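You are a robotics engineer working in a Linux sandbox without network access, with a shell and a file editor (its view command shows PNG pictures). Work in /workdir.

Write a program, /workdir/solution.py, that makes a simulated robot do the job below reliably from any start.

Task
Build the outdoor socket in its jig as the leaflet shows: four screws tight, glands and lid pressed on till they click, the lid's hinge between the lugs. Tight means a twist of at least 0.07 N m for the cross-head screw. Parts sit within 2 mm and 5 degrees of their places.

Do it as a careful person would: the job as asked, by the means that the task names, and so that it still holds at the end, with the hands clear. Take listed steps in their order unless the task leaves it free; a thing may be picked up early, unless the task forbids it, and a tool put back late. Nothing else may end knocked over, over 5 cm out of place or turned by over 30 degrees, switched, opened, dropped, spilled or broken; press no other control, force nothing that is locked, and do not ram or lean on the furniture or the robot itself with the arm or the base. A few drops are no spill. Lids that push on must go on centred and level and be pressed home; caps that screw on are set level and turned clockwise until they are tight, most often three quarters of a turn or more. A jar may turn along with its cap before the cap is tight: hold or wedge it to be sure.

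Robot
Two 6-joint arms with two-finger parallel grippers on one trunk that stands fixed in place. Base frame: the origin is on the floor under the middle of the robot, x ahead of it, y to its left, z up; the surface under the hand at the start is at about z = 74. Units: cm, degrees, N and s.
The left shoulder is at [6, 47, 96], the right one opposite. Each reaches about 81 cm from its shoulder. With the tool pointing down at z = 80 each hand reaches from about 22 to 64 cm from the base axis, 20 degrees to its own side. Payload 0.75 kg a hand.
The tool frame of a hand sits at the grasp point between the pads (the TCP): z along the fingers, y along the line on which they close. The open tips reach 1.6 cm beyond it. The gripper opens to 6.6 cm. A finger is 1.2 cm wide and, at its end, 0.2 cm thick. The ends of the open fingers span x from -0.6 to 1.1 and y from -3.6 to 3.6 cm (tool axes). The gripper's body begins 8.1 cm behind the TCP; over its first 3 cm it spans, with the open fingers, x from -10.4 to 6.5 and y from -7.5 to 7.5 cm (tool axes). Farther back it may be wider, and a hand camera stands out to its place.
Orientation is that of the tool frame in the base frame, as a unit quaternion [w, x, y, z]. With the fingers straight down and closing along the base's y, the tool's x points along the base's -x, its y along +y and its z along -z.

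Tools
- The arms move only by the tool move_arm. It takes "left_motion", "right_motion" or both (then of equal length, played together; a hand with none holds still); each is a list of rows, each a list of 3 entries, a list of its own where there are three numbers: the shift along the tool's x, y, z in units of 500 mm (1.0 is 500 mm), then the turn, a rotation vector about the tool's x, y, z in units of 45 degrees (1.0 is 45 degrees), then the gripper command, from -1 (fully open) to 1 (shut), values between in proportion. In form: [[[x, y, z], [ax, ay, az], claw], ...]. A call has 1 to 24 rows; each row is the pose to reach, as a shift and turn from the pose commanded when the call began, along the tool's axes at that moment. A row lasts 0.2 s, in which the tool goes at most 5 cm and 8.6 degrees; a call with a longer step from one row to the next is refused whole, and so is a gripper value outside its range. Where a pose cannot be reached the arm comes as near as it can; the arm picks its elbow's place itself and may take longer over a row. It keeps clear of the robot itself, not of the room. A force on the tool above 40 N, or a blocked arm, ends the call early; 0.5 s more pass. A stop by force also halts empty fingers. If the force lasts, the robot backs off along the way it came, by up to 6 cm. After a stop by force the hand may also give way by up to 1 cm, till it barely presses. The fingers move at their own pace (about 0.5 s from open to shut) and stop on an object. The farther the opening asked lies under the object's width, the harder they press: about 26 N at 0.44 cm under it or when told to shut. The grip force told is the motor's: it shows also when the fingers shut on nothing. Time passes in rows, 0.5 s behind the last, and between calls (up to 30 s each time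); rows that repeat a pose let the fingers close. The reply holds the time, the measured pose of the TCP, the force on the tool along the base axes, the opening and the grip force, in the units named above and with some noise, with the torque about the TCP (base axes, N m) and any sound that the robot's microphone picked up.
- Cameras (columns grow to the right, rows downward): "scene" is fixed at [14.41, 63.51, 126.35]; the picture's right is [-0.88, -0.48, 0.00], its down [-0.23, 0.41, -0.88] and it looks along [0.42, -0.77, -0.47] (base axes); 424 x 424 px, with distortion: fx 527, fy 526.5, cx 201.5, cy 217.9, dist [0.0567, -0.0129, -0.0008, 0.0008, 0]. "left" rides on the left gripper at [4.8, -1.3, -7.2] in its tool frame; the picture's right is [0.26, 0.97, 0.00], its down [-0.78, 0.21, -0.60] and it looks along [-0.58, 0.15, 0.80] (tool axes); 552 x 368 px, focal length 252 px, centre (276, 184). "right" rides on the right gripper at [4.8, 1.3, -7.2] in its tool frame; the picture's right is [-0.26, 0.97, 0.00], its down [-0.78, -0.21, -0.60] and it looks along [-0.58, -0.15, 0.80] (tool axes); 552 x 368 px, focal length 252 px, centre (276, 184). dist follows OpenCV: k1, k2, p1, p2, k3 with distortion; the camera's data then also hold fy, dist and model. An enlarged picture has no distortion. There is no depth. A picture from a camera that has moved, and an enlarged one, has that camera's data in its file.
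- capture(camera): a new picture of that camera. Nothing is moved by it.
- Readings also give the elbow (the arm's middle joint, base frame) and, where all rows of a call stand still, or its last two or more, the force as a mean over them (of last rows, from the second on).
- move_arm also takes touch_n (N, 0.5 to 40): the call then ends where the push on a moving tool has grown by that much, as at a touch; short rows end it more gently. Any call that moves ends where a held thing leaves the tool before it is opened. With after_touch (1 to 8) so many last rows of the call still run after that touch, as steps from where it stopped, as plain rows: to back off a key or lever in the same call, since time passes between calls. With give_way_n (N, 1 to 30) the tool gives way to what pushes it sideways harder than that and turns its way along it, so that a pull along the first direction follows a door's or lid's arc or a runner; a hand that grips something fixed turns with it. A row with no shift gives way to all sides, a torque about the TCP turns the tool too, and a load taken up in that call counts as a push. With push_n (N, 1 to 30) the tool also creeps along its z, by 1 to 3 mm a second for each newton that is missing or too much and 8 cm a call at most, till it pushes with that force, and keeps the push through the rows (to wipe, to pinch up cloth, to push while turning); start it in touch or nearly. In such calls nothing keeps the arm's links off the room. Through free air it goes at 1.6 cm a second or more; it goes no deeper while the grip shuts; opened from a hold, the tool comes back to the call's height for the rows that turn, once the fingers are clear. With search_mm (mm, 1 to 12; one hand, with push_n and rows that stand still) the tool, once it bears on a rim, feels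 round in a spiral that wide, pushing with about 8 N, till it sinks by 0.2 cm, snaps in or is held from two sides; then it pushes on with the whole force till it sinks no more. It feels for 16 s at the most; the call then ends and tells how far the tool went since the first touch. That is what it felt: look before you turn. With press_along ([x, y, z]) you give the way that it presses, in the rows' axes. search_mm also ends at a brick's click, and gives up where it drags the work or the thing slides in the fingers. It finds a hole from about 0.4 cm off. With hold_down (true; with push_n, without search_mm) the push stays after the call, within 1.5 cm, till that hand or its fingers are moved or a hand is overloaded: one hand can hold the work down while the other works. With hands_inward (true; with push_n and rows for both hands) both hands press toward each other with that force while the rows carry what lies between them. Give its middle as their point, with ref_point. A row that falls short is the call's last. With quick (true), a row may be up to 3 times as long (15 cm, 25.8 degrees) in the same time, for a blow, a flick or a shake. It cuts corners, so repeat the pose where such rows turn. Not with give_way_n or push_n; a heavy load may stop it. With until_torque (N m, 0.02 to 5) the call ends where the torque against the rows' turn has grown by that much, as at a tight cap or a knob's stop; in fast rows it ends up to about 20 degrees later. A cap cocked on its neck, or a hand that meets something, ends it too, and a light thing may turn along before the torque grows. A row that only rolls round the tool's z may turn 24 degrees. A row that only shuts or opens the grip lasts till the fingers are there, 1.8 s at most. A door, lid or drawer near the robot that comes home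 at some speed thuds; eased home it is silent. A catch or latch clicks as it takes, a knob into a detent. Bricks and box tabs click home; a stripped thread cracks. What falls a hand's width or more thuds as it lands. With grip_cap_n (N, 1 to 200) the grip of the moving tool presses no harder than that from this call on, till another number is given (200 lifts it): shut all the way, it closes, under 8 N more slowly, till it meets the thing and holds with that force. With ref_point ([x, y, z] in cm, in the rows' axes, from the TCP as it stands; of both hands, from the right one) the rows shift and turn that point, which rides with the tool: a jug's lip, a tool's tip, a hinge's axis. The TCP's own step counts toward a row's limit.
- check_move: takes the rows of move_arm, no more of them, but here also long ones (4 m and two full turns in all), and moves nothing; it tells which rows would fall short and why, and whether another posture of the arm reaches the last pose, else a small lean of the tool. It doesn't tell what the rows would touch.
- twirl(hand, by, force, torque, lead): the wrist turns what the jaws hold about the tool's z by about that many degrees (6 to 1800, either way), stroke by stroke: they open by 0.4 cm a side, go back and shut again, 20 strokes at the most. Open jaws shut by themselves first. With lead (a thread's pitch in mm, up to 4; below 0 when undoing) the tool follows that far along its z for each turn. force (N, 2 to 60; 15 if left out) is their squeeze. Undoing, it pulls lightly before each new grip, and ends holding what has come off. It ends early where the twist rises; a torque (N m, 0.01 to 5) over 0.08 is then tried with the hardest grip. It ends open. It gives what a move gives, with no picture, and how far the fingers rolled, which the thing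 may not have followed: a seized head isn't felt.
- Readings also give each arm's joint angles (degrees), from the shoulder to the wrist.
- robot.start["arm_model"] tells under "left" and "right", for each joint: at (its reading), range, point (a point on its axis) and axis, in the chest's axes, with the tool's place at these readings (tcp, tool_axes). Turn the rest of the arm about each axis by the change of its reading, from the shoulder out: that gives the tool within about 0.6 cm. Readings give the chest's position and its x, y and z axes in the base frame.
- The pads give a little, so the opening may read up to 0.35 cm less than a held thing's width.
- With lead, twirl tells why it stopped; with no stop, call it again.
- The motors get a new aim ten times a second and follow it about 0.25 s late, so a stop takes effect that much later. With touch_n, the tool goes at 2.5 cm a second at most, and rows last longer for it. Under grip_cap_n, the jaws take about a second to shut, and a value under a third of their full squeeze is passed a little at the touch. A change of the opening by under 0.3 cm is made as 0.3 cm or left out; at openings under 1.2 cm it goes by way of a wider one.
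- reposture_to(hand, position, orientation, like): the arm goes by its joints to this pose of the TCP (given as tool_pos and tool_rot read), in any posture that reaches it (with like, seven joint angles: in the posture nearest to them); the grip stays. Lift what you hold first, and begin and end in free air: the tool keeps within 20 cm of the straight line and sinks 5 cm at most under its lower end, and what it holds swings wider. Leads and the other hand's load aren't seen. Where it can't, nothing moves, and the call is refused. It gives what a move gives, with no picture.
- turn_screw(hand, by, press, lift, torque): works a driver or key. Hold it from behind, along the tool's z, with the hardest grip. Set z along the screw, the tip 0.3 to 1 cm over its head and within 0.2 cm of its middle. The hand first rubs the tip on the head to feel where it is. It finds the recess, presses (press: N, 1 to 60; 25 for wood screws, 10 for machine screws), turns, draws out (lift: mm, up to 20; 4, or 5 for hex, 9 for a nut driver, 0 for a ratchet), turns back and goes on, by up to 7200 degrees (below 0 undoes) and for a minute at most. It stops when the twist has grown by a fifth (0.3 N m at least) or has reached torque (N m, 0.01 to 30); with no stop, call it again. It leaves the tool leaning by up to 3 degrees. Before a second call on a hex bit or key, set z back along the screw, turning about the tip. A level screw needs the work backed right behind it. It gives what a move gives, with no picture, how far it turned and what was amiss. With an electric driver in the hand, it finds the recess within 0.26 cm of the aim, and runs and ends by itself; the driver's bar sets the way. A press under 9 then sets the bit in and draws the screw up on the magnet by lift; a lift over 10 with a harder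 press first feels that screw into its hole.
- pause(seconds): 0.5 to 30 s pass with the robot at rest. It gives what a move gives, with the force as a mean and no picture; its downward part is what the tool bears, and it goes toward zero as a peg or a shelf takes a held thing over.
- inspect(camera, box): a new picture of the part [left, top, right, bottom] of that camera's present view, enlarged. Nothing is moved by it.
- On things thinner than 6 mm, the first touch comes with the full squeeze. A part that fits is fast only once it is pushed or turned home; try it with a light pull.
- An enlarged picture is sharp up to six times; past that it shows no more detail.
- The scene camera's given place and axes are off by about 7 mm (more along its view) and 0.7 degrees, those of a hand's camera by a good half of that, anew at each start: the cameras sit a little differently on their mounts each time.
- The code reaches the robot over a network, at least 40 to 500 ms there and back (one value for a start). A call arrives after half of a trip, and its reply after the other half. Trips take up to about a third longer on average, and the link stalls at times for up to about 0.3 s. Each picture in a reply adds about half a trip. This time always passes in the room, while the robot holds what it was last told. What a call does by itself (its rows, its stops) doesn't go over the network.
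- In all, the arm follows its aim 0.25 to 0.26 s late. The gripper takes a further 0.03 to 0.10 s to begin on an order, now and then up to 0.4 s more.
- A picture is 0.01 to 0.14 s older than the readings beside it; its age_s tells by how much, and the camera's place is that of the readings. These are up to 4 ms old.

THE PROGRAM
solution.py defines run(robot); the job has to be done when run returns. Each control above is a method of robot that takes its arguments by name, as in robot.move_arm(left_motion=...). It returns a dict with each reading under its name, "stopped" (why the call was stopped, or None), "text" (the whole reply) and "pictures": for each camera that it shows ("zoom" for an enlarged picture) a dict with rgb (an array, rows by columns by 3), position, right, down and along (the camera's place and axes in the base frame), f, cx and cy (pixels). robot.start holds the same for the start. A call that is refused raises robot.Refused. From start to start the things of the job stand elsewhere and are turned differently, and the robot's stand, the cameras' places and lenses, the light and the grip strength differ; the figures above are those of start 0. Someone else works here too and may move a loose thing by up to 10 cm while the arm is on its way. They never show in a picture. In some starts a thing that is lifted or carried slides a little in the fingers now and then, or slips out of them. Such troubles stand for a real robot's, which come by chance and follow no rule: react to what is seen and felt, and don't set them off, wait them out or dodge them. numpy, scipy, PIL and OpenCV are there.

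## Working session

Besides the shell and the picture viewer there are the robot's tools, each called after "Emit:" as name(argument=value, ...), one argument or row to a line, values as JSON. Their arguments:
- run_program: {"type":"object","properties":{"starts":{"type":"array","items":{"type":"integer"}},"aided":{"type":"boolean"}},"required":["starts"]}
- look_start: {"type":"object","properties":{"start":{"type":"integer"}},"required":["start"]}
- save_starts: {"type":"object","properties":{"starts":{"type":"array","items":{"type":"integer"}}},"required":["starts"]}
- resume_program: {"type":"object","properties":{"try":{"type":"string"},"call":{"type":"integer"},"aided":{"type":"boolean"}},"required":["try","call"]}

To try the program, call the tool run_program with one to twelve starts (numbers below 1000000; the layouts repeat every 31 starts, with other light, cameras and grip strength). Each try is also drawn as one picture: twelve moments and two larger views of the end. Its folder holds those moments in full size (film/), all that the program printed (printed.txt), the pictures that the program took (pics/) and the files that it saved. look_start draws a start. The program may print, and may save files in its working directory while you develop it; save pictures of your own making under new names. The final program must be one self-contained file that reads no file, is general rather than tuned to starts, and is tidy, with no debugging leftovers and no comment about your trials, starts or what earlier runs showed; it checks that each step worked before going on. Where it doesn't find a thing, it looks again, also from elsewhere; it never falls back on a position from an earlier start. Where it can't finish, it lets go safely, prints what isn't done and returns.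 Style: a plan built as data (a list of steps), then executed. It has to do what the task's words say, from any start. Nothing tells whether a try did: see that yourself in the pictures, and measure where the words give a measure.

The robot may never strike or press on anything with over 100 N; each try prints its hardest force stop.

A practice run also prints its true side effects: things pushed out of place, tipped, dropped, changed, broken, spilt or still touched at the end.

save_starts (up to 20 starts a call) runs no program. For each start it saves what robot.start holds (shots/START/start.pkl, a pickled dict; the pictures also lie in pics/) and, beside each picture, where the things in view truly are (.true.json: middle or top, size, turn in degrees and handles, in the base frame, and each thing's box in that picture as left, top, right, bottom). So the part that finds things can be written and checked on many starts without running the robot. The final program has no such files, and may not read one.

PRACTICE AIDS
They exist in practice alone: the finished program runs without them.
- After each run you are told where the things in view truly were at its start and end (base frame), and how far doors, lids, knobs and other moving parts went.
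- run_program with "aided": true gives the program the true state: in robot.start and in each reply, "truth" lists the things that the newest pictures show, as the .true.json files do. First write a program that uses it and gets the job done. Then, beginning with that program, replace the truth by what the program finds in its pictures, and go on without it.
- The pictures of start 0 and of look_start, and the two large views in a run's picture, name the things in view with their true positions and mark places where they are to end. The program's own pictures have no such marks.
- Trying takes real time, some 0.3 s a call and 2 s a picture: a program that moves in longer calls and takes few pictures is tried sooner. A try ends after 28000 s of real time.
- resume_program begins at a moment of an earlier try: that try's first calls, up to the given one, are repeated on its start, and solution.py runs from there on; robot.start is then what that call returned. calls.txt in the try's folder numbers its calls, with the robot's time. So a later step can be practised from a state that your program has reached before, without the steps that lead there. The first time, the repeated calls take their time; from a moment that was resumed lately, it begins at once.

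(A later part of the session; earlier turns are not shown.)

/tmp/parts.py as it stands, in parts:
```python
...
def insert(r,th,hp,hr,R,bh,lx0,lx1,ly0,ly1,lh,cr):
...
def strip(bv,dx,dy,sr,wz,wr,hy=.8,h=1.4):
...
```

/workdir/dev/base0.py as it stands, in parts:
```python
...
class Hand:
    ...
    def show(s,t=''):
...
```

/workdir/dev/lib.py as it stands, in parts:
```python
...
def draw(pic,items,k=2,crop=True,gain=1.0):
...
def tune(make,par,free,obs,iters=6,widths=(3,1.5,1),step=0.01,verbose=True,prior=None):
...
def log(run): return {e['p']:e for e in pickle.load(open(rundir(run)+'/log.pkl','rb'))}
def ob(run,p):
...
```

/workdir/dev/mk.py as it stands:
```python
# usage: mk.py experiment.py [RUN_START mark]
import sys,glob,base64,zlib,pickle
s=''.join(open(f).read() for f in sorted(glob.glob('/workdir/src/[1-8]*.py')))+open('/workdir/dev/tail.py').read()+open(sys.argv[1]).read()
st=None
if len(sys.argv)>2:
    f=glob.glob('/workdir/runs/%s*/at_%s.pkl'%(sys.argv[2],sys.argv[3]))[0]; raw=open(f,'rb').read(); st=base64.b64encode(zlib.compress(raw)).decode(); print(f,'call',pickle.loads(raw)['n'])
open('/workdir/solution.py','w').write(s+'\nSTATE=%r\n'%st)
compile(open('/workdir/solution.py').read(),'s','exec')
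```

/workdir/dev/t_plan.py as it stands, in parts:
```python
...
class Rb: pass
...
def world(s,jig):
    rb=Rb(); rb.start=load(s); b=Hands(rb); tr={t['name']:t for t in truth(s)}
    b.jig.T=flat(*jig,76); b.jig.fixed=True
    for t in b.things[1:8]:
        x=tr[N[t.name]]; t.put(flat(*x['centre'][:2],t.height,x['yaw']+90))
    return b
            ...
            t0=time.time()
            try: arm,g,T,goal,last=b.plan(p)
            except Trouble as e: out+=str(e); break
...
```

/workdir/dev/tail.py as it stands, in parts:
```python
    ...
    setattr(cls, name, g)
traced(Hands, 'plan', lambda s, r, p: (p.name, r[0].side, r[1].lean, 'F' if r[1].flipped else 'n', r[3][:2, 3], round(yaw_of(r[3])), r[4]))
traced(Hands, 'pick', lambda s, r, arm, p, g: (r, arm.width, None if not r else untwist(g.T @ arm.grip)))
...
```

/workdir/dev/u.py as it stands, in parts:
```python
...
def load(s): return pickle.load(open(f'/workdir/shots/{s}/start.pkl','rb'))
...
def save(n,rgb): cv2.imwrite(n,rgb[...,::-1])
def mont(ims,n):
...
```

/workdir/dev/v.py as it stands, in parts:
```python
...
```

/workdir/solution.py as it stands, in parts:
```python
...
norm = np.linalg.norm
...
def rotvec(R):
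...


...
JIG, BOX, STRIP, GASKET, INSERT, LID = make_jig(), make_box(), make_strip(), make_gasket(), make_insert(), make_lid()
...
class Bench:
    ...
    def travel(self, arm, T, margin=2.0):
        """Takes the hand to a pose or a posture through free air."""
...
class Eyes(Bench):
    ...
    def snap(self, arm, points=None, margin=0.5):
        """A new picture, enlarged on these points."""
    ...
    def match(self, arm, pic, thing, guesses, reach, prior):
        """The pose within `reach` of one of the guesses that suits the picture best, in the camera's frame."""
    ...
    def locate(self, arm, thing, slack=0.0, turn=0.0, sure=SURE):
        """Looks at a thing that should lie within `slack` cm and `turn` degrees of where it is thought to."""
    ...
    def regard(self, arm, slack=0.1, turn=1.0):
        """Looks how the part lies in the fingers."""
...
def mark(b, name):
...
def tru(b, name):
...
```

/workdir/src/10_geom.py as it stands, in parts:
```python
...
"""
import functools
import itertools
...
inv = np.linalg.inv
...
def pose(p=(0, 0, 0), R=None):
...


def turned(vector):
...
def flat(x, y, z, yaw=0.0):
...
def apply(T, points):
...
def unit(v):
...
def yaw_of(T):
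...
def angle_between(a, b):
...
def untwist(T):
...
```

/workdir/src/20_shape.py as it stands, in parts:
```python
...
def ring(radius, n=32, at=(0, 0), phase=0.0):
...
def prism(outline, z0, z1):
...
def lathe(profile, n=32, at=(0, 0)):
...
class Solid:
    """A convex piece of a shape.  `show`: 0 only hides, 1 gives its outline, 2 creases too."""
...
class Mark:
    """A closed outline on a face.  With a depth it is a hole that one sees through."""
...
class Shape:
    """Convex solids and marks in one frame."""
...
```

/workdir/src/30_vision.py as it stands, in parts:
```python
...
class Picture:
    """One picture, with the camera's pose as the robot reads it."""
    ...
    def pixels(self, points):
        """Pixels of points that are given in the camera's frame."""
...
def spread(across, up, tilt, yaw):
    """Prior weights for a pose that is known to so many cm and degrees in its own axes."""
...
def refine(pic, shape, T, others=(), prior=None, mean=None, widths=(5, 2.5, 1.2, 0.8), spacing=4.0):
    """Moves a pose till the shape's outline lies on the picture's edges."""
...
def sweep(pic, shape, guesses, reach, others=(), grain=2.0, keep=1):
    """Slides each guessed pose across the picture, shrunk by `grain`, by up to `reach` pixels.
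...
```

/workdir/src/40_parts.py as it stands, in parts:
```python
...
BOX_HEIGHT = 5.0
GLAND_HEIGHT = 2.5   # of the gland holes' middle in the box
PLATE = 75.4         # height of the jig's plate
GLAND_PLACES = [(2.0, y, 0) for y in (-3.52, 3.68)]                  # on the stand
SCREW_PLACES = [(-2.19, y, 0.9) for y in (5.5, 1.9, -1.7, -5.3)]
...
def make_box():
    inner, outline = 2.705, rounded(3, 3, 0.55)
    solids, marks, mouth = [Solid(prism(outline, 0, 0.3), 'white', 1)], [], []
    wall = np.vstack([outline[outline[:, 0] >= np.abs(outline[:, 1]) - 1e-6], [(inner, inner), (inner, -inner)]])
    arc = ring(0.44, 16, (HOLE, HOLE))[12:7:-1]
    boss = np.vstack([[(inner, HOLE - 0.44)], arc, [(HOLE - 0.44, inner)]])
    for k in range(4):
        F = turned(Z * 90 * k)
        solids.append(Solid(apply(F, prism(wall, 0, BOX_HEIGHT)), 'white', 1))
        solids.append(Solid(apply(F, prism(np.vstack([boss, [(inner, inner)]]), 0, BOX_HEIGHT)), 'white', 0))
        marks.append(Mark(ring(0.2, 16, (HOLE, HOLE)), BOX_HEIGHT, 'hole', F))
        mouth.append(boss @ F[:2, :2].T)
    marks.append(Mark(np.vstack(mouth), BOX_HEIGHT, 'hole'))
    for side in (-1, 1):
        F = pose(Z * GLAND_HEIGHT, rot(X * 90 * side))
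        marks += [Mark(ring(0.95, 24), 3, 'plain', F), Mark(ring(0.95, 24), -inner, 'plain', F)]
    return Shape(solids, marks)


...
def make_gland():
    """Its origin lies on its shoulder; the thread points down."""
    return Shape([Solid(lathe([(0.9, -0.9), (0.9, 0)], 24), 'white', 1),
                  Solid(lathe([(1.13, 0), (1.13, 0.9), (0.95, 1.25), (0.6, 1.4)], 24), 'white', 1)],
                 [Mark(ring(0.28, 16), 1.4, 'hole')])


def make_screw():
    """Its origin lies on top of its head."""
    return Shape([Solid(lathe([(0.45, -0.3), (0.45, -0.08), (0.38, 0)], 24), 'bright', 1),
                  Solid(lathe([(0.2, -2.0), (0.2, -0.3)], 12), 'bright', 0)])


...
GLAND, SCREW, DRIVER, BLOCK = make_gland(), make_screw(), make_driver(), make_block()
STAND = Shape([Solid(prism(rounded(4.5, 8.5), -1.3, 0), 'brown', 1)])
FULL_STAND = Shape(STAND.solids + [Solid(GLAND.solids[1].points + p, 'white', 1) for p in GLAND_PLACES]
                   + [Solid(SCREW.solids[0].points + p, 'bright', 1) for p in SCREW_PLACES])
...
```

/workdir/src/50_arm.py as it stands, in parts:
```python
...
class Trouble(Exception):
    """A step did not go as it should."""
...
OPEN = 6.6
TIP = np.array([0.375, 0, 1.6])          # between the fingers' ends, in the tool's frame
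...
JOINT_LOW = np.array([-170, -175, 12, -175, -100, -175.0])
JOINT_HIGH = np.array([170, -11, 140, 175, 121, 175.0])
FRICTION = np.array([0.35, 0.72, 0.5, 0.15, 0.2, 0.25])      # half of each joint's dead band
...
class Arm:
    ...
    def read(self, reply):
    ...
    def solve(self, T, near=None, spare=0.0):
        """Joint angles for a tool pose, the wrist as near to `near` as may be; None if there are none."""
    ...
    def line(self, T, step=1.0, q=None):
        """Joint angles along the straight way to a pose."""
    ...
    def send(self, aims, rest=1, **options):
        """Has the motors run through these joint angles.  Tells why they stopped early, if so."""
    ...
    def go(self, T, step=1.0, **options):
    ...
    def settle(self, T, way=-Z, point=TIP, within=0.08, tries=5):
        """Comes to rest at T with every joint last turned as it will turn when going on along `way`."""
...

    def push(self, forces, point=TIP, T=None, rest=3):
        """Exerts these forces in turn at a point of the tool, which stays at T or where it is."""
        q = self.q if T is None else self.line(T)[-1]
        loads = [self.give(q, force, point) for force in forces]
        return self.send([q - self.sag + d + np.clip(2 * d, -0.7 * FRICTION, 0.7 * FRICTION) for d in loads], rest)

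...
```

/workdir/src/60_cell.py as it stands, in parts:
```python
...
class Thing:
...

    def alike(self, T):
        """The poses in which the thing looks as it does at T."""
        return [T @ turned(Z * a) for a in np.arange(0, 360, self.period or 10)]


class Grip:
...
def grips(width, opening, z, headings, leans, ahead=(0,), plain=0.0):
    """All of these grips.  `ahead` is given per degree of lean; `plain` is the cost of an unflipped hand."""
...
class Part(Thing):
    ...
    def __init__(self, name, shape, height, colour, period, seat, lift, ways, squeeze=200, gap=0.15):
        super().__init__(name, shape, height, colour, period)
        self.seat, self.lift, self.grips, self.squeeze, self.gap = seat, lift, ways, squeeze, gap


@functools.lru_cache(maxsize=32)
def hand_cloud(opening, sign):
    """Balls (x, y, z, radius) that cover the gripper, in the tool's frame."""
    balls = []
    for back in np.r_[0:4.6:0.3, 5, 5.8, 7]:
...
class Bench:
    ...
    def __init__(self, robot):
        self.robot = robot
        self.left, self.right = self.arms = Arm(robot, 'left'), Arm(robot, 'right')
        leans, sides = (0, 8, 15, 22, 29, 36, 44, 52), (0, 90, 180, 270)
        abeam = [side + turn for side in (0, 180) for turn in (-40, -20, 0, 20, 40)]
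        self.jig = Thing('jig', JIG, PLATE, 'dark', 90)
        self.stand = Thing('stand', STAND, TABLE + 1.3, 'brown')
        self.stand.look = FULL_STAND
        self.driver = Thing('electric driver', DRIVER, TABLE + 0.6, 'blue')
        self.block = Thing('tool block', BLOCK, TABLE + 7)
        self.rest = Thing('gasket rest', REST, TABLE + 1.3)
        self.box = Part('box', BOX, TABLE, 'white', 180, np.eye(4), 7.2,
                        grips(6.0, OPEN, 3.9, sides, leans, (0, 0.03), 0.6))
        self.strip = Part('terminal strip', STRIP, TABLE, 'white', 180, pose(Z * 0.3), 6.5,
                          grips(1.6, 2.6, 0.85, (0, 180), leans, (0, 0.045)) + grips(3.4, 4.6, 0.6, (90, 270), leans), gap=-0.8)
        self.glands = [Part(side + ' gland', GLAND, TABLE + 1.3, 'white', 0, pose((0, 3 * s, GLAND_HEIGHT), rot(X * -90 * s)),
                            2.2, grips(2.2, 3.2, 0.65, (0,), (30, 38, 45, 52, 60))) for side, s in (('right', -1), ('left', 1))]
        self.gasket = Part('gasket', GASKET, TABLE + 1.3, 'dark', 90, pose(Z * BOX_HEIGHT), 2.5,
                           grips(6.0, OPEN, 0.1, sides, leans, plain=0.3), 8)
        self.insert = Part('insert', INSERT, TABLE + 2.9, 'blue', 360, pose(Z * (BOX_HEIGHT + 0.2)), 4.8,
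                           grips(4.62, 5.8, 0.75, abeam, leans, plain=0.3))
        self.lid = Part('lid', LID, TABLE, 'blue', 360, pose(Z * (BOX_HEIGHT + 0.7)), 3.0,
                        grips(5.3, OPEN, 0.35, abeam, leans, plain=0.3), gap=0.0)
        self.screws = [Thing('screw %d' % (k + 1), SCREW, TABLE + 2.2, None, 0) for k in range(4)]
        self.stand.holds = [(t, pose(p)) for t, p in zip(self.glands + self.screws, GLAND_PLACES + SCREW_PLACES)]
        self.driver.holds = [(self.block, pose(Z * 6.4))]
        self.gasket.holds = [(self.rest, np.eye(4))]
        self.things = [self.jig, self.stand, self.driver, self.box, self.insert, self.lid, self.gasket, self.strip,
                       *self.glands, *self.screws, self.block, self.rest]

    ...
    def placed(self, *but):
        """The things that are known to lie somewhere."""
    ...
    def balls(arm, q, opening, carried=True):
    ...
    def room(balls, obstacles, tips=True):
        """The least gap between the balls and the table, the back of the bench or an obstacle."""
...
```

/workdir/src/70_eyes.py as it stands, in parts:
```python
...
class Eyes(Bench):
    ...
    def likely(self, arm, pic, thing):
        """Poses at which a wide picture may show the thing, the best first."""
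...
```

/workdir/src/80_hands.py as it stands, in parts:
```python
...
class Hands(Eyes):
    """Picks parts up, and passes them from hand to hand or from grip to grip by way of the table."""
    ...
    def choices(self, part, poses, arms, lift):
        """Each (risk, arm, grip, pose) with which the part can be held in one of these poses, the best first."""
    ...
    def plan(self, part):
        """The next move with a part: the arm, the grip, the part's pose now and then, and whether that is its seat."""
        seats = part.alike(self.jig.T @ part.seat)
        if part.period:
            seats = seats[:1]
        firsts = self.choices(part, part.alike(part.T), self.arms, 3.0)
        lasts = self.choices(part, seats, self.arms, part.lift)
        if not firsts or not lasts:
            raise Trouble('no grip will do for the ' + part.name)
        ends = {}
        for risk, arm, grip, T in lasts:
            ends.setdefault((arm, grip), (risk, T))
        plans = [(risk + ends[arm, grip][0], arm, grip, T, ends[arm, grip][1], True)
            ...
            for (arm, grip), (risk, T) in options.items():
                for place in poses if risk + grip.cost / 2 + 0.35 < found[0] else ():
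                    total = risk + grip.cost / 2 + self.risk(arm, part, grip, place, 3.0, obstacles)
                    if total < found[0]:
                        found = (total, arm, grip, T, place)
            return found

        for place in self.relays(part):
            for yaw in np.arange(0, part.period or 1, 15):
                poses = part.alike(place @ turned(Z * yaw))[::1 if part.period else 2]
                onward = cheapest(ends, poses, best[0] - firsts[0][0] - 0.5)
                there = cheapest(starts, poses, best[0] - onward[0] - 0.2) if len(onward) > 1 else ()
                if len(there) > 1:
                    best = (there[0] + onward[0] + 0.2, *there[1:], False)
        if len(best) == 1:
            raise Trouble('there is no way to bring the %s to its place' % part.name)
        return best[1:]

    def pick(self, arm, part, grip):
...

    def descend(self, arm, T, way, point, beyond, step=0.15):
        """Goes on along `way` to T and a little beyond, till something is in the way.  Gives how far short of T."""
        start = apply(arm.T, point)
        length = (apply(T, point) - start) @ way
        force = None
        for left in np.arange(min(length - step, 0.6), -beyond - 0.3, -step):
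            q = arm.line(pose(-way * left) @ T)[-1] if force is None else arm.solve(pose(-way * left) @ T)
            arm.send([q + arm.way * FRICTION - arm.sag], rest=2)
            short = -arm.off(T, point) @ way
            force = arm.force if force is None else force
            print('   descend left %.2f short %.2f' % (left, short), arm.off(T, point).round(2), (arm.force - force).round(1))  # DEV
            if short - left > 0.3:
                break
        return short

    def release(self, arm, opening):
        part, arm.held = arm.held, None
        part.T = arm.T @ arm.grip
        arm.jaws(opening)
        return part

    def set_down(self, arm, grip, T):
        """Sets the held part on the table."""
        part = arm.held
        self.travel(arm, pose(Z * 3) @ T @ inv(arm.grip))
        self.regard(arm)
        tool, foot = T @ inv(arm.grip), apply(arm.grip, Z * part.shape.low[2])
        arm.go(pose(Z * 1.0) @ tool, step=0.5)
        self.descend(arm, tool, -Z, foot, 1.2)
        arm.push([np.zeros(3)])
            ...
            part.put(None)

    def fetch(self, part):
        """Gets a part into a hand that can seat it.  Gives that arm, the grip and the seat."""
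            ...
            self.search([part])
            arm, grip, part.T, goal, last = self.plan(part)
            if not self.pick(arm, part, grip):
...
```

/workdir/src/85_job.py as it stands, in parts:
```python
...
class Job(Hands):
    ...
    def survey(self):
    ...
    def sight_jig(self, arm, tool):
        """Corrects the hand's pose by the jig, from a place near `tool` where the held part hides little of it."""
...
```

View /tmp/a.png

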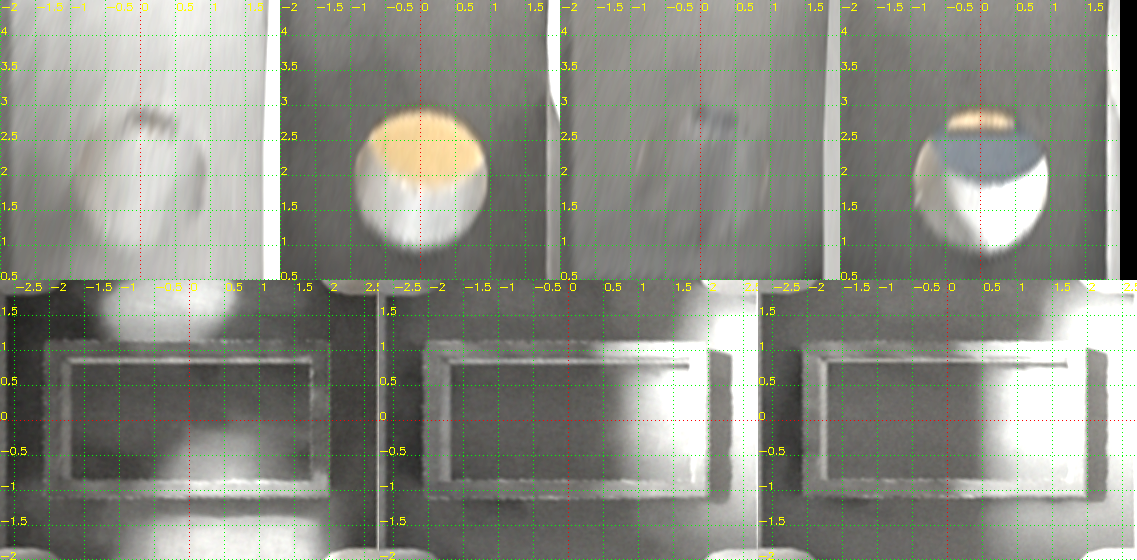

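```bash
cd /workdir; export OMP_NUM_THREADS=1 OPENBLAS_NUM_THREADS=1; cat > /tmp/t2.py <<'E'
import sys; sys.path.insert(0,'/workdir/dev')
from lib import *
ims=[]
for p in (17,19):
    o=ob('017',p); e=inv(o[1])[:3,3]; h=unit(e*(1,1,0)); a=np.cross(Z,h); print(e,np.degrees(np.arctan2(e[1],e[0])),angle_between(e,Z))
    im=o[0].rgb[0:330,120:430] if p==17 else o[0].rgb[30:360,130:440]
    im=cv2.resize(np.clip((im.astype(float)-60)*2.2,0,255).astype(np.uint8),None,fx=2.2,fy=2.2,interpolation=cv2.INTER_CUBIC)[::-1,::-1]
    ims.append(im)
save('/tmp/a.png',mont(ims,2))
E
python3 /tmp/t2.py
```

```text
[-7.254 -4.223  7.02 ] -149.79540895404745 50.09151974507098
[-3.113 -6.195  7.981] -116.67868422479884 40.980374845110795
```

View /tmp/a.png

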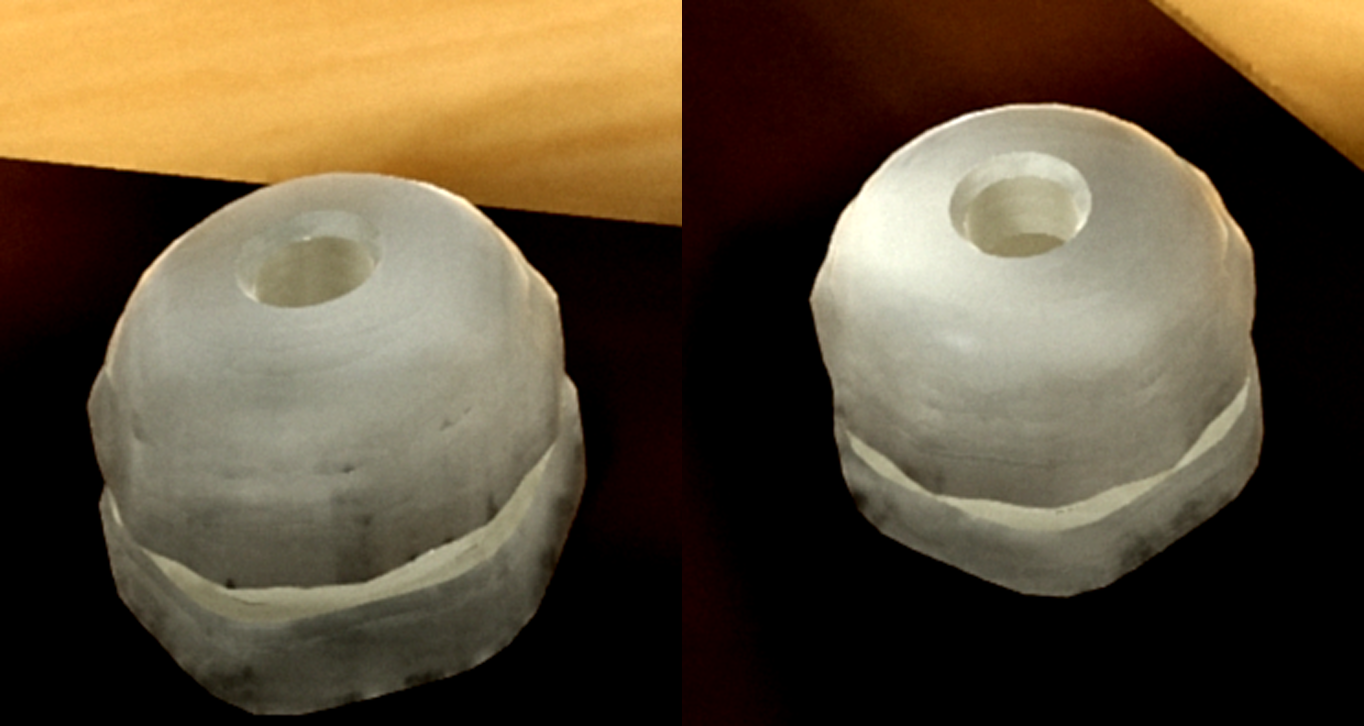

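```bash
cd /workdir; export OMP_NUM_THREADS=1 OPENBLAS_NUM_THREADS=1; cat > /tmp/t3.py <<'E'
import sys; sys.path.insert(0,'/workdir/dev')
from lib import *
def mk(R,ca,h1,r2,h2,r3,h3,r4,top,hr):
    hexa=np.vstack([ring(R,6,phase=s*ca) for s in (-1,1)])
    return Shape([Solid(prism(hexa,0,h1),'white',1),Solid(lathe([(r2,h1),(r2,h2),(r3,h3),(r4,top)],32),'white',1),Solid(lathe([(.9,-.9),(.9,0)],24),'white',1)],[Mark(ring(hr,20),top,'plain')])
par=dict(R=1.2,ca=8,h1=.45,r2=1.05,h2=1.0,r3=.85,h3=1.3,r4=.5,top=1.42,hr=.33)
obs=[]
for p,ps in ((17,16),(19,18)):
    o=ob('017',p); best=None
    o[2]=[(s,T) for s,T in o[2]]
    for a in range(0,60,6):
        f=refine(o[0],mk(**par),o[1]@turned(Z*a),o[2],prior=spread(.3,.3,.5,5),widths=(12,8,5,3,2))
        if best is None or f.score>best.score: best=f;ba=a
    print(ba,best.score,untwist(inv(o[1])@best.T)); obs.append([o[0],best.T,o[2]])
par=tune(mk,par,[k for k in par if k not in('R','ca')],obs,iters=12,widths=(6,4,2.5),prior=spread(1,1,.3,5))
for o,p,ps in zip(obs,(17,19),(16,18)): print(untwist(inv(log('017')[ps]['T'])@o[1]))
save('/tmp/a.png',mont([draw(o[0],[(mk(**par),o[1])],k=2,gain=1.3) for o in obs],2))
E
python3 /tmp/t3.py
```

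```text
0 0.7101301306365634 [ 0.376  0.22  -0.222 -0.131  0.196  0.454]
48 0.6986807887745203 [ 0.097  0.145 -0.086 -0.452 -0.058 55.755]
{'R': 1.2, 'ca': 8, 'h1': 0.445, 'r2': 1.169, 'h2': 0.89, 'r3': 0.941, 'h3': 1.244, 'r4': 0.688, 'top': 1.314, 'hr': 0.29} 
 sd [0.044 0.002 0.043 0.006 0.042 0.272 0.043 0.002] 
 scores [0.94 0.93]
[ 2.136 -3.441 -0.086 -0.258  0.508  0.802]
[ 2.082  3.838 -0.159  0.332  0.048 59.215]
```

View /tmp/a.png

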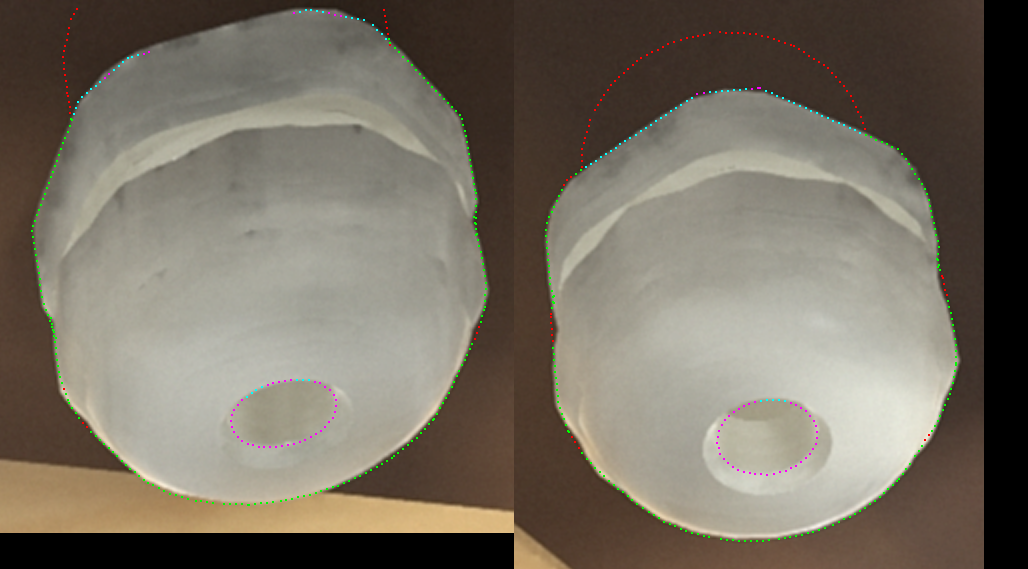

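```bash
cd /workdir; export OMP_NUM_THREADS=1 OPENBLAS_NUM_THREADS=1; cat > /tmp/t3.py <<'E'
import sys; sys.path.insert(0,'/workdir/dev')
from lib import *
def mk(R,ca,h1,R2,c2,ph,r2,h2,r3,h3,r4,top,hr):
    hexa=lambda R,ca,ph: np.vstack([ring(R,6,phase=100*(ph+s*ca)) for s in (-1,1)])
    return Shape([Solid(prism(hexa(R,ca,0),0,h1),'white',1),Solid(prism(hexa(R2,c2,ph),h1,h2),'white',1),Solid(lathe([(r2,h2),(r3,h3),(r4,top-.08),(hr,top)],32),'white',1)],[Mark(ring(hr,20),top,'plain')])
par=dict(R=1.2,ca=.08,h1=.45,R2=1.14,c2=.06,ph=.3,r2=1.05,h2=.92,r3=.9,h3=1.17,r4=.6,top=1.4,hr=.36)
obs=[]
for p,ps,(x,y,a) in ((17,16,(2.1,-3.44,0)),(19,18,(2.08,3.83,0))):
    o=ob('017',p); T=log('017')[ps]['T']@flat(x,y,0,a)
    f=refine(o[0],mk(**par),T,o[2],prior=spread(.3,.01,.1,5),widths=(20,12,8,5,3,2)); print(f.score)
    obs.append([o[0],f.T,o[2]])
par=tune(mk,par,[k for k in par if k not in('R','top','h3')],obs,iters=15,widths=(6,4,2.5),prior=spread(1,.02,.1,5))
for o,p,ps in zip(obs,(17,19),(16,18)): print(untwist(inv(log('017')[ps]['T'])@o[1]))
save('/tmp/a.png',mont([draw(o[0],[(mk(**par),o[1])],k=2,gain=1.3) for o in obs],2))
E
python3 /tmp/t3.py
```

```text
0.5365707719784789
0.7912467254620783
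{'R': 1.2, 'ca': 0.096, 'h1': 0.459, 'R2': 1.175, 'c2': 0.146, 'ph': 0.274, 'r2': 1.185, 'h2': 0.834, 'r3': 1.002, 'h3': 1.17, 'r4': 0.475, 'top': 1.4, 'hr': 0.374} 
 sd [0.003 0.007 0.002 0.005 0.004 0.001 0.004 0.003 0.3   0.002] 
 scores [0.91 0.93]
[ 2.14  -3.44  -0.075  0.19  -0.306  0.77 ]
[ 2.096  3.852 -0.171  0.204 -0.038 -2.861]
```

View /tmp/a.png

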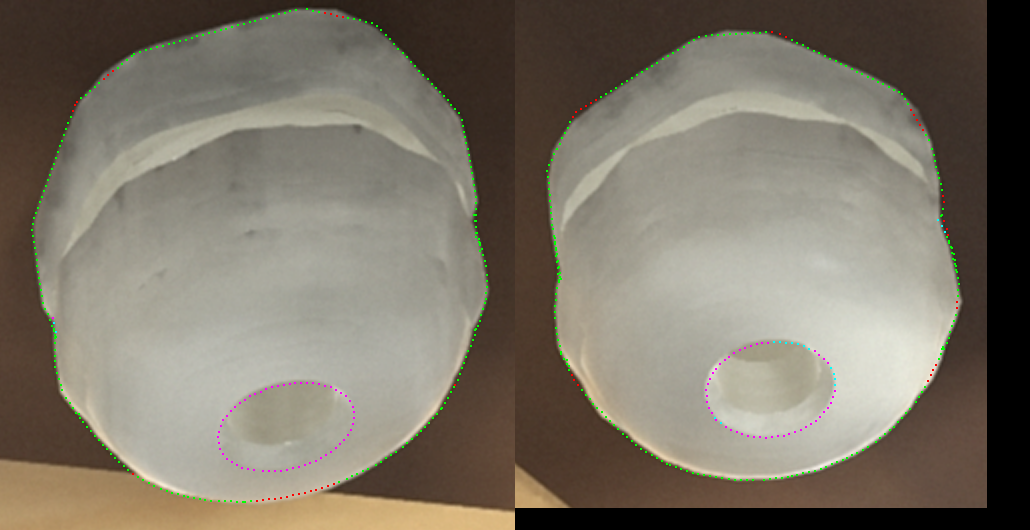

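```bash
cd /workdir; export OMP_NUM_THREADS=1 OPENBLAS_NUM_THREADS=1; python3 - <<'E'
def sub(f,a,b,n=1):
    s=open(f).read(); assert s.count(a)>=1,(f,a); open(f,'w').write(s.replace(a,b) if n==0 else s.replace(a,b,n))
f='/workdir/src/40_parts.py'
s=open(f).read(); i=s.index("    return Shape([Solid(lathe([(0.9, -0.9)"); j=s.index("def make_screw")
s=s[:i]+"""    flange = np.vstack([ring(1.19, 6, phase=a) for a in (-9, 9)])
    return Shape([Solid(lathe([(1.155, 0.45), (1.155, 0.86), (0.97, 1.18), (0.48, 1.33), (0.37, 1.38)]), 'white', 1),
                  Solid(prism(flange, 0, 0.45), 'white', 1), Solid(lathe([(0.9, -0.9), (0.9, 0)], 24), 'white', 1)],
                 [Mark(ring(0.37, 20), 1.38, 'plain')])


"""+s[j:]
s=s.replace("GLAND_HEIGHT = 2.5 ","GLAND_HEIGHT = 1.92").replace("ring(0.95, 24)","ring(0.97, 24)")
s=s.replace("[Solid(GLAND.solids[1].points + p, 'white', 1) for p in GLAND_PLACES]","[Solid(s.points + p, 'white', 1) for p in GLAND_PLACES for s in GLAND.solids[:2]]")
s=s.replace("[(2.0, y, 0) for y in (-3.52, 3.68)] ","[(2.05, y, 0) for y in (-3.5, 3.72)] ")
open(f,'w').write(s)
f='/workdir/src/60_cell.py'
sub(f,'''
    def alike(self, T):
        """The poses in which the thing looks as it does at T."""
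        return [T @ turned(Z * a) for a in np.arange(0, 360, self.period or 10)]
''','')
sub(f,"""self.squeeze, self.gap = seat, lift, ways, squeeze, gap
""","""self.squeeze, self.gap = seat, lift, ways, squeeze, gap
        self.round = shape is GLAND

    def alike(self, T):
        \"\"\"The poses that are as good as T.\"\"\"
        return [T @ turned(Z * a) for a in np.arange(0, 360, 7.5 if self.round else self.period)]
""")
sub(f,"'white', 0, pose((0, 3 * s","'white', 60, pose((0, 3 * s")
sub(f,"grips(2.2, 3.2, 0.65, (0,), (30, 38, 45, 52, 60)))","grips(2.3, 2.9, 0.9, (0,), (30, 37, 44, 51, 58, 64)), gap=0.05)")
f='/workdir/src/80_hands.py'
sub(f,"        if part.period:\n            seats","        if not part.round:\n            seats")
sub(f,"np.arange(0, part.period or 1, 15)","np.arange(0, 1 if part.round else part.period, 15)")
sub(f,"[::1 if part.period else 2]","[::2 if part.round else 1]")
sub(f,'''        """The next move with a part: the arm, the grip, the part's pose now and then, and whether that is its seat."""''','''        """The next move with a part: the arm, the grip, the pose to bring it to, and whether that is its seat."""''')
sub(f,"        return best[1:]\n","""        _, arm, grip, start, goal, last = best
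        grip = copy.copy(grip)
        grip.T = inv(part.T) @ start @ grip.T
        return arm, grip, goal @ inv(start) @ part.T, last
""")
sub(f,"arm, grip, part.T, goal, last = self.plan(part)","arm, grip, goal, last = self.plan(part)")
sub('/workdir/src/10_geom.py',"import functools","import copy\nimport functools")
sub('/workdir/dev/tail.py',"r[3][:2, 3], round(yaw_of(r[3])), r[4]","r[2][:2, 3], round(yaw_of(r[2])), (r[2] @ r[1].T)[:3, 2], r[3]")
sub('/workdir/dev/t_plan.py',"arm,g,T,goal,last","arm,g,goal,last")
sub('/workdir/dev/t_plan.py',"flat(*jig,76)","flat(*jig,PLATE)")
E
cat > /tmp/t4.py <<'E'
import sys; sys.path.insert(0,'/workdir/dev')
from t_plan import *
for jig in ((50.5,-4),(50.5,-10),(50.5,-15),(53,-12),(56,-5),(56,-10),(56,-15),(56,-17)):
    b=world(3,jig); b.box.T=b.jig.T; b.insert.T=b.lid.T=b.strip.T=None
    for p in b.glands:
        L=b.choices(p,p.alike(b.jig.T@p.seat),b.arms,p.lift); out=''; seen=set()
        for r,arm,g,T in L:
            k=(arm.side,g.lean,g.flipped)
            if k in seen: continue
            seen.add(k); z=(T@g.T)[:3,2]
            cam='up' if (T@g.T)[2,0]>0 else 'dn'
            if len(seen)<6: out+=' | %s b%d%s-%s rho%.0f c%.1f'%(arm.side[0],g.lean,'F' if g.flipped else 'n',cam,np.degrees(np.arctan2(z[0],-z[2])),r)
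        print(jig,p.name[:1],out)
b=world(3,jig)
for p in b.glands:
    L=b.choices(p,p.alike(p.T),b.arms,3); print(sorted(set((g.lean,g.flipped) for r,arm,g,T in L)))
E
python3 /tmp/t4.py
```

```text
(50.5, -4) r  | r b30F-dn rho-0 c1.7 | r b37F-dn rho-0 c1.7
(50.5, -4) l  | l b30F-dn rho0 c1.8 | l b37F-dn rho0 c1.8 | l b44n-up rho45 c1.9
(50.5, -10) r  | r b37F-dn rho-0 c1.7
(50.5, -10) l  | l b37F-dn rho38 c1.9 | l b44n-up rho45 c2.5
(50.5, -15) r  | r b37F-dn rho-0 c1.7
(50.5, -15) l  | l b37F-dn rho38 c2.9 | l b44n-up rho38 c3.5
(53, -12) r  | r b37F-dn rho-0 c1.7 | r b44n-up rho-0 c1.9
(53, -12) l  | l b37F-dn rho38 c2.4 | l b44n-up rho38 c3.0
(56, -5) r  | r b37F-dn rho37 c1.9 | r b30F-dn rho-0 c1.9 | r b44n-up rho-0 c2.0
(56, -5) l  | l b37F-dn rho38 c2.0 | l b44n-up rho38 c2.2
(56, -10) r  | r b37F-dn rho-0 c1.8
(56, -10) l  | l b37F-dn rho38 c2.6 | l b44n-up rho38 c2.9
(56, -15) r 
(56, -15) l 
(56, -17) r 
(56, -17) l 
[(30, False), (30, True), (37, False), (37, True), (44, False), (44, True), (51, False), (58, False), (64, False)]
[(30, False), (30, True), (37, False), (37, True), (44, False), (44, True), (51, False), (58, False), (64, False)]
```

```bash
cd /workdir; export OMP_NUM_THREADS=1 OPENBLAS_NUM_THREADS=1; cat > /tmp/t4.py <<'E'
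import sys; sys.path.insert(0,'/workdir/dev')
from t_plan import *
jig=(56,-15)
b=world(3,jig); b.box.T=b.jig.T; b.insert.T=b.lid.T=b.strip.T=None
for p,arms in ((b.glands[0],[b.right]),(b.glands[1],b.arms)):
  print(p.name)
  for arm in arms:
   for g in p.grips:
    if g.flipped and g.lean>44 or not g.flipped and g.lean<40: continue
    out=''
    for T in p.alike(b.jig.T@p.seat):
        W=T@g.T; z=W[:3,2]; rho=np.degrees(np.arctan2(z[0],-z[2]))
        if not -8<rho<70 or round(rho/7.5)%2 and rho<30: continue
        q=arm.solve(W,np.array([0,0,0,0,60,0]),spare=2); q2=arm.solve(T@pose(Z*p.lift)@g.T,spare=2)
        if q is None or q2 is None: continue
        B=b.balls(arm,q,g.opening,False)
        gs={t.name[:5]:b.room(B+[0,0,0,0],[t],False) for t in b.placed(p)}; base=b.room(B,[],False)
        k=min(gs,key=gs.get); out+=' | rho%.0f e%.0f tab%.1f %s'%(rho,q[2],base,'%s %.2f'%(k,gs[k]) if gs[k]<base else '')
    if out: print(' ',arm.side[0],g.lean,'F' if g.flipped else 'n',out)
E
python3 /tmp/t4.py
```

```text
right gland
  r 30 F  | rho-0 e64 tab2.0 tool  -2.31 | rho15 e73 tab1.6 tool  -0.47 | rho30 e80 tab0.6 stand -0.74 | rho37 e83 tab-0.4 stand -0.99 | rho45 e85 tab-1.3  | rho52 e87 tab-2.2  | rho60 e88 tab-3.0  | rho68 e89 tab-3.6 
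  r 37 F  | rho-0 e64 tab3.2 tool  -1.34 | rho15 e75 tab2.8 jig -0.01 | rho30 e83 tab1.5 jig 0.01 | rho37 e87 tab0.4 stand -0.90 | rho45 e89 tab-0.6 stand -0.88 | rho52 e91 tab-1.6  | rho60 e93 tab-2.4  | rho68 e93 tab-3.2 
  r 44 F  | rho-0 e63 tab4.5 tool  -0.36 | rho15 e75 tab4.0 jig -0.01 | rho30 e85 tab2.3 jig 0.01 | rho37 e89 tab1.2 stand -0.12 | rho45 e92 tab0.1 stand -1.21 | rho52 e95 tab-1.0 stand -1.25 | rho60 e96 tab-2.0  | rho68 e97 tab-2.9 
  r 44 n  | rho-0 e63 tab1.6 tool  -0.33 | rho15 e75 tab1.0 stand -0.31 | rho30 e85 tab0.5 stand -0.43 | rho37 e88 tab0.3 stand -0.24 | rho45 e91 tab0.1 stand -1.19 | rho52 e94 tab-0.9 stand -1.23 | rho60 e95 tab-1.9  | rho68 e96 tab-2.8 
  r 51 n  | rho-0 e62 tab3.4 jig -0.02 | rho15 e75 tab2.7 jig -0.02 | rho30 e86 tab2.0 jig -0.02 | rho37 e90 tab1.7 jig -0.02 | rho45 e94 tab0.8 stand -0.54 | rho52 e96 tab-0.4 stand -1.02 | rho60 e98 tab-1.5  | rho68 e99 tab-2.5 
  r 58 n  | rho-0 e59 tab5.0 jig -0.03 | rho15 e75 tab4.4 jig -0.13 | rho30 e86 tab3.6 jig -0.13 | rho37 e91 tab2.6 jig -0.13 | rho45 e95 tab1.4 jig -0.05 | rho52 e97 tab0.1 stand -1.17 | rho60 e99 tab-1.1  | rho68 e100 tab-2.2 
  r 64 n  | rho-0 e57 tab5.0 jig -0.14 | rho15 e73 tab5.0 jig -0.18 | rho30 e86 tab4.4 jig -0.18 | rho37 e91 tab3.1 jig -0.14 | rho45 e95 tab1.8 jig -0.14 | rho52 e98 tab0.5 stand -0.77 | rho60 e100 tab-0.7  | rho68 e100 tab-1.9 
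left gland
```

```bash
cd /workdir; export OMP_NUM_THREADS=1 OPENBLAS_NUM_THREADS=1; python3 - <<'E'
import sys; sys.path.insert(0,'dev')
from t_plan import *
st=load(0); m=st['arm_model']['left']
for k,v in m.items(): print(k,v)
b=world(0,(50,-5)); print(b.left.q,b.left.upper,b.left.fore,b.left.hand,b.left.shoulder)
print(b.right.q, st['right_joint angles'], st['arm_model']['right']['range'])
E
grep -n "short" runs/00[3-9]*/printed.txt runs/01[0-5]*/printed.txt | cut -c1-260 | head -20
```

```text
at [55.04, 31.36, 0.0, 60.42, 0.1, 89.54, 54.69]
range [[-175.0, 175.0], [-104.0, 70.0], [0.0, 0.0], [2.0, 178.0], [-175.0, 175.0], [-105.0, 126.0], [-175.0, 175.0]]
point [[6.0, 47.0, -4.8], [6.0, 47.0, 0.0], [6.0, 47.0, 0.0], [17.86, 30.04, 22.52], [29.31, 13.65, 21.89], [35.04, 5.46, 21.58], [34.89, 5.65, 11.11]]
axis [[0.0, 0.0, -1.0], [0.8196, 0.573, 0.0], [0.0, 0.0, 0.0], [0.8196, 0.573, 0.0], [-0.5727, 0.8192, 0.0312], [0.8195, 0.573, -0.0017], [0.0146, -0.0179, 0.9997]]
slides [False, False, False, False, False, False, False]
tcp [34.76, 5.82, 1.61]
tool_axes [[-0.9999, 0.0052, 0.0139], [0.0054, 0.9998, 0.0179], [-0.0138, 0.0179, -0.9997]]
[-55.032 -47.46   49.266  -0.062  89.499 -54.687] 30.585153261018654 30.00353979116464 19.975207132843455 [ 5.99 46.98 95.99]
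[ 38.904 -77.781  74.245  -0.05   94.753  38.785] [38.9, 0.9, 0.0, 85.6, 0.0, 94.7, 38.8] [[-175.0, 175.0], [-104.0, 70.0], [0.0, 0.0], [2.0, 178.0], [-175.0, 175.0], [-105.0, 126.0], [-175.0, 175.0]]
runs/011_start0/printed.txt:40:right hand out of reach, approached as far as the arm can: row 4 (row 4: the arm would meet the robot's body; short by 1.4 cm and 1.0 degrees)
runs/015_start0/printed.txt:2:right hand would fall short: row 2 (row 2: the arm can't take that pose from this posture; short by 2.0 cm and 2.0 degrees; no clear posture reaches the last pose from here; it does with the tool turned by [-14.0, 4.0, -4.0] degre
```

```bash
cd /workdir; export OMP_NUM_THREADS=1 OPENBLAS_NUM_THREADS=1; cat > /tmp/t5.py <<'E'
import sys; sys.path.insert(0,'/workdir/dev')
from t_plan import *
J={}
for s in range(int(sys.argv[1]),31,2):
    rb=Rb(); rb.start=load(s); b=Hands(rb); out=[]
    for arm in b.arms:
        L=b.likely(arm,arm.lens,b.jig)
        if L: out.append(L[0][:3,3].round(1).tolist())
    print(s,out,flush=True)
E
python3 /tmp/t5.py 0 >/tmp/p1.txt & python3 /tmp/t5.py 1 > /tmp/p2.txt; wait; cat /tmp/p1.txt /tmp/p2.txt | sort -n
```

```text
0 []
1 [[50.7, -5.4, 75.6]]
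2 []
3 []
4 []
5 [[50.9, -5.2, 75.6]]
6 [[51.7, -5.6, 75.8]]
7 []
8 [[55.8, -10.0, 75.7]]
9 [[49.2, -15.2, 74.8]]
10 [[50.4, -6.4, 74.9]]
11 []
12 []
13 [[51.7, -6.8, 75.4]]
14 [[50.6, -3.8, 76.1]]
15 [[50.8, -14.5, 75.9]]
16 []
17 []
18 []
19 []
20 []
21 []
22 []
23 []
24 []
25 []
26 [[73.2, -1.7, 72.1]]
27 []
28 []
29 []
30 []
```

```bash
cd /workdir; export OMP_NUM_THREADS=1 OPENBLAS_NUM_THREADS=1; cat > /tmp/t5.py <<'E'
import sys; sys.path.insert(0,'/workdir/dev')
from t_plan import *
from u import proj
from scipy.optimize import least_squares
for s in range(int(sys.argv[1]),31,2):
    d=load(s)['pictures']['scene']; K=np.array([[d['f'],0,d['cx']-.5],[0,d['fy'],d['cy']-.5],[0,0,1]])
    d=dict(d,rgb=cv2.undistort(d['rgb'],K,np.array(d['dist']))); pic=Picture(d); view=inv(pic.T)
    b=world(s,(53,-10)); res={}
    for t in (b.box,b.insert,b.lid,b.driver):
        T=view@t.T; L=sweep(pic,t.shape,[T],14,grain=1)
        if L:
            f=refine(pic,t.shape,L[0][0],prior=spread(1,1,1,1),mean=L[0][1],widths=(2,1))
            if f.score>.55: res[t.name]=pic.pixels(apply(f.T,t.shape.centre))-pic.pixels(apply(T,t.shape.centre))
    sh=np.median(list(res.values()),0); pic.centre=pic.centre+sh
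    oth=[(t.shape,view@t.T) for t in (b.box,b.insert,b.lid)]
    fs=[refine(pic,JIG,a,oth,prior=spread(2,2,.5,.5),mean=m,widths=(2,1)) for g in ((50.5,-5),(50.5,-15),(55.5,-5),(55.5,-15),(50.5,-10),(55.5,-10)) for a,m in sweep(pic,JIG,[view@flat(*g,PLATE)],18,oth,grain=1)]
    f=max(fs,key=lambda f:f.score); c=apply(pic.T@f.T,(0,0,3)); r=c-pic.T[:3,3]; c=pic.T[:3,3]+r*(PLATE+3-pic.T[2,3])/r[2]
    print(s,c[:2].round(1),round(f.score,2),len(res),flush=True)
E
python3 /tmp/t5.py 0 >/tmp/p1.txt & python3 /tmp/t5.py 1 > /tmp/p2.txt; wait; cat /tmp/p1.txt /tmp/p2.txt | sort -n | paste - - -
```

```text
0 [50.5 -5.1] 0.7 4	1 [50.6 -5.6] 0.65 4	2 [50.4 -5.4] 0.7 4
3 [ 55.7 -10.4] 0.62 4	4 [50.5 -5.3] 0.71 4	5 [50.5 -5.1] 0.66 4
6 [50.4 -5.4] 0.67 4	7 [50.4 -5.4] 0.64 4	8 [ 55.7 -10.6] 0.74 4
9 [ 50.4 -15.2] 0.7 4	10 [50.3 -4.8] 0.3 4	11 [ 50.4 -10.2] 0.74 4
12 [50.4 -5.4] 0.67 4	13 [50.5 -5.2] 0.66 4	14 [50.4 -5.1] 0.79 4
15 [ 50.5 -15.1] 0.83 3	16 [50.4 -4.9] 0.71 4	17 [50.2 -4.6] 0.71 4
18 [50.6 -5.4] 0.64 4	19 [50.4 -5.1] 0.6 4	20 [50.5 -5.1] 0.65 3
21 [50.4 -5.1] 0.69 4	22 [50.4 -5.2] 0.68 4	23 [50.5 -5.1] 0.64 4
24 [50.5 -5.3] 0.69 4	25 [55.4 -5. ] 0.68 4	26 [50.4 -5.1] 0.66 4
27 [50.6 -4.9] 0.67 4	28 [55.8 -5.4] 0.69 4	29 [50.5 -4.9] 0.69 4
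30 [ 50.7 -15.3] 0.64 4		
```

```bash
cd /workdir; export OMP_NUM_THREADS=1 OPENBLAS_NUM_THREADS=1
python3 - <<'E'
def sub(f,a,b,n=1):
    s=open(f).read(); assert s.count(a)>=1,(f,a); open(f,'w').write(s.replace(a,b) if n==0 else s.replace(a,b,n))
sub('/workdir/src/50_arm.py',"[170, -11, 140","[170, -9.5, 140")
f='/workdir/src/80_hands.py'
s=open(f).read(); i=s.index("    def descend"); j=s.index("    def release")
s=s[:i]+s[j:]
s=s.replace("self.descend(arm, tool, -Z, foot, 1.2)","arm.feel(tool, -Z, 1.2, foot)")
open(f,'w').write(s)
sub('/workdir/src/50_arm.py',"    def push(self,",'''    def feel(self, T, way, beyond, point=TIP, force=3.0, step=0.2):
        """Goes on along `way` to T and `beyond`, in steps, till it meets that force.  Gives how far short of T it is."""
        short, free = -self.off(T, point) @ way, self.force
        for left in np.arange(short - step, -beyond - step, -step):
            q = self.line(pose(-way * left) @ T)[-1]
            self.way = np.where(np.abs(q - self.q) > 0.5, np.sign(q - self.q), self.way)
            stopped = self.send([q + self.way * FRICTION - self.sag], rest=2)
            short = -self.off(T, point) @ way
            print('   feel left %.2f short %.2f' % (left, short), self.off(T, point).round(2), (self.force - free).round(1))  # DEV
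            if stopped or (free - self.force) @ way > force or short - left > 0.6 + force / 12:
                break
        return short

    def push(self,''')
E
cat >> src/85_job.py <<'E'

    def line_up(self, arm, seat, height, reference, within=0.08):
        """Brings the held part to rest on the axis of its seat, that far from it."""
        part, way = arm.held, -seat[:3, 2]
        for attempt in range(5):
            self.regard(arm)
            if not self.locate(arm, reference, sure=0.5):
                raise Trouble('the %s does not show' % reference.name)
            T, point = seat @ pose(Z * height) @ inv(arm.grip), apply(arm.grip, Z * part.shape.low[2])
            off = arm.off(T, point)
            print('  line up', off.round(2), rotvec(arm.T @ inv(T)).round(1))  # DEV
            if norm(off - way * (off @ way) * 0.7) < within * (1 + attempt / 3) and norm(rotvec(arm.T @ inv(T))) < 1.0:
                return T, point
            arm.settle(T, way, point, within, tries=3)
        raise Trouble('the %s cannot be lined up' % part.name)

    def bring(self, part):
        """Fetches a part and holds it before its seat."""
        arm, grip, seat = self.fetch(part)
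        tool = seat @ pose(Z * part.lift) @ inv(arm.grip)
        self.sight_jig(arm, tool)
        self.travel(arm, tool)
        return arm, grip, seat

    def leave(self, arm, opening, seat, away=4.0):
        """Lets go of a part at its seat and backs off."""
        part = self.release(arm, opening)
        arm.go(pose(seat[:3, 2] * away) @ arm.T, step=0.6, rest=2)
        part.T, part.fixed = seat, True

    def misfit(self, arm, part, reference):
        """How far a part is seen to lie from its seat: shift and turn in its own axes.  None if it does not show."""
        if not self.locate(arm, reference, sure=0.5):
            return None
        pic = self.snap(arm, apply(part.T, part.shape.points), 1.0)
        fit = self.match(arm, pic, part, [part.T], 0.6, spread(0.3, 0.3, 4, 4))
        return untwist(inv(part.T) @ arm.T @ arm.camera @ fit.T) if fit.score > 0.5 else None

    def seat_box(self):
        arm, grip, seat = self.bring(self.box)
        self.line_up(arm, seat, 5.9, self.jig, 0.1)
        tool = seat @ inv(arm.grip)
        arm.feel(tool, -Z, 0.4, force=5, step=0.5)
        arm.push([-Z * 3, -Z * 5, -Z * 2])
        self.leave(arm, OPEN, seat)
        print(self.misfit(arm, self.box, self.jig))
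E
cat > dev/e4.py <<'E'
def experiment(b):
    b.survey(); mark(b,'survey')
    b.seat_box(); tru(b,'box'); mark(b,'box')
    part=b.strip
    arm,grip,seat=b.bring(part); mark(b,'stripover')
    T,point=b.line_up(arm,seat,4.5,b.box); tru(b,'strip')
    T,point=b.line_up(arm,seat,1.8,b.box); tru(b,'strip'); mark(b,'stripin')
    arm.feel(seat@inv(arm.grip),-Z,0.3,point,force=4)
    b.regard(arm); b.locate(arm,b.box); tru(b,'strip')
E
python3 dev/mk.py dev/e4.py
```

```text
(no output)
```

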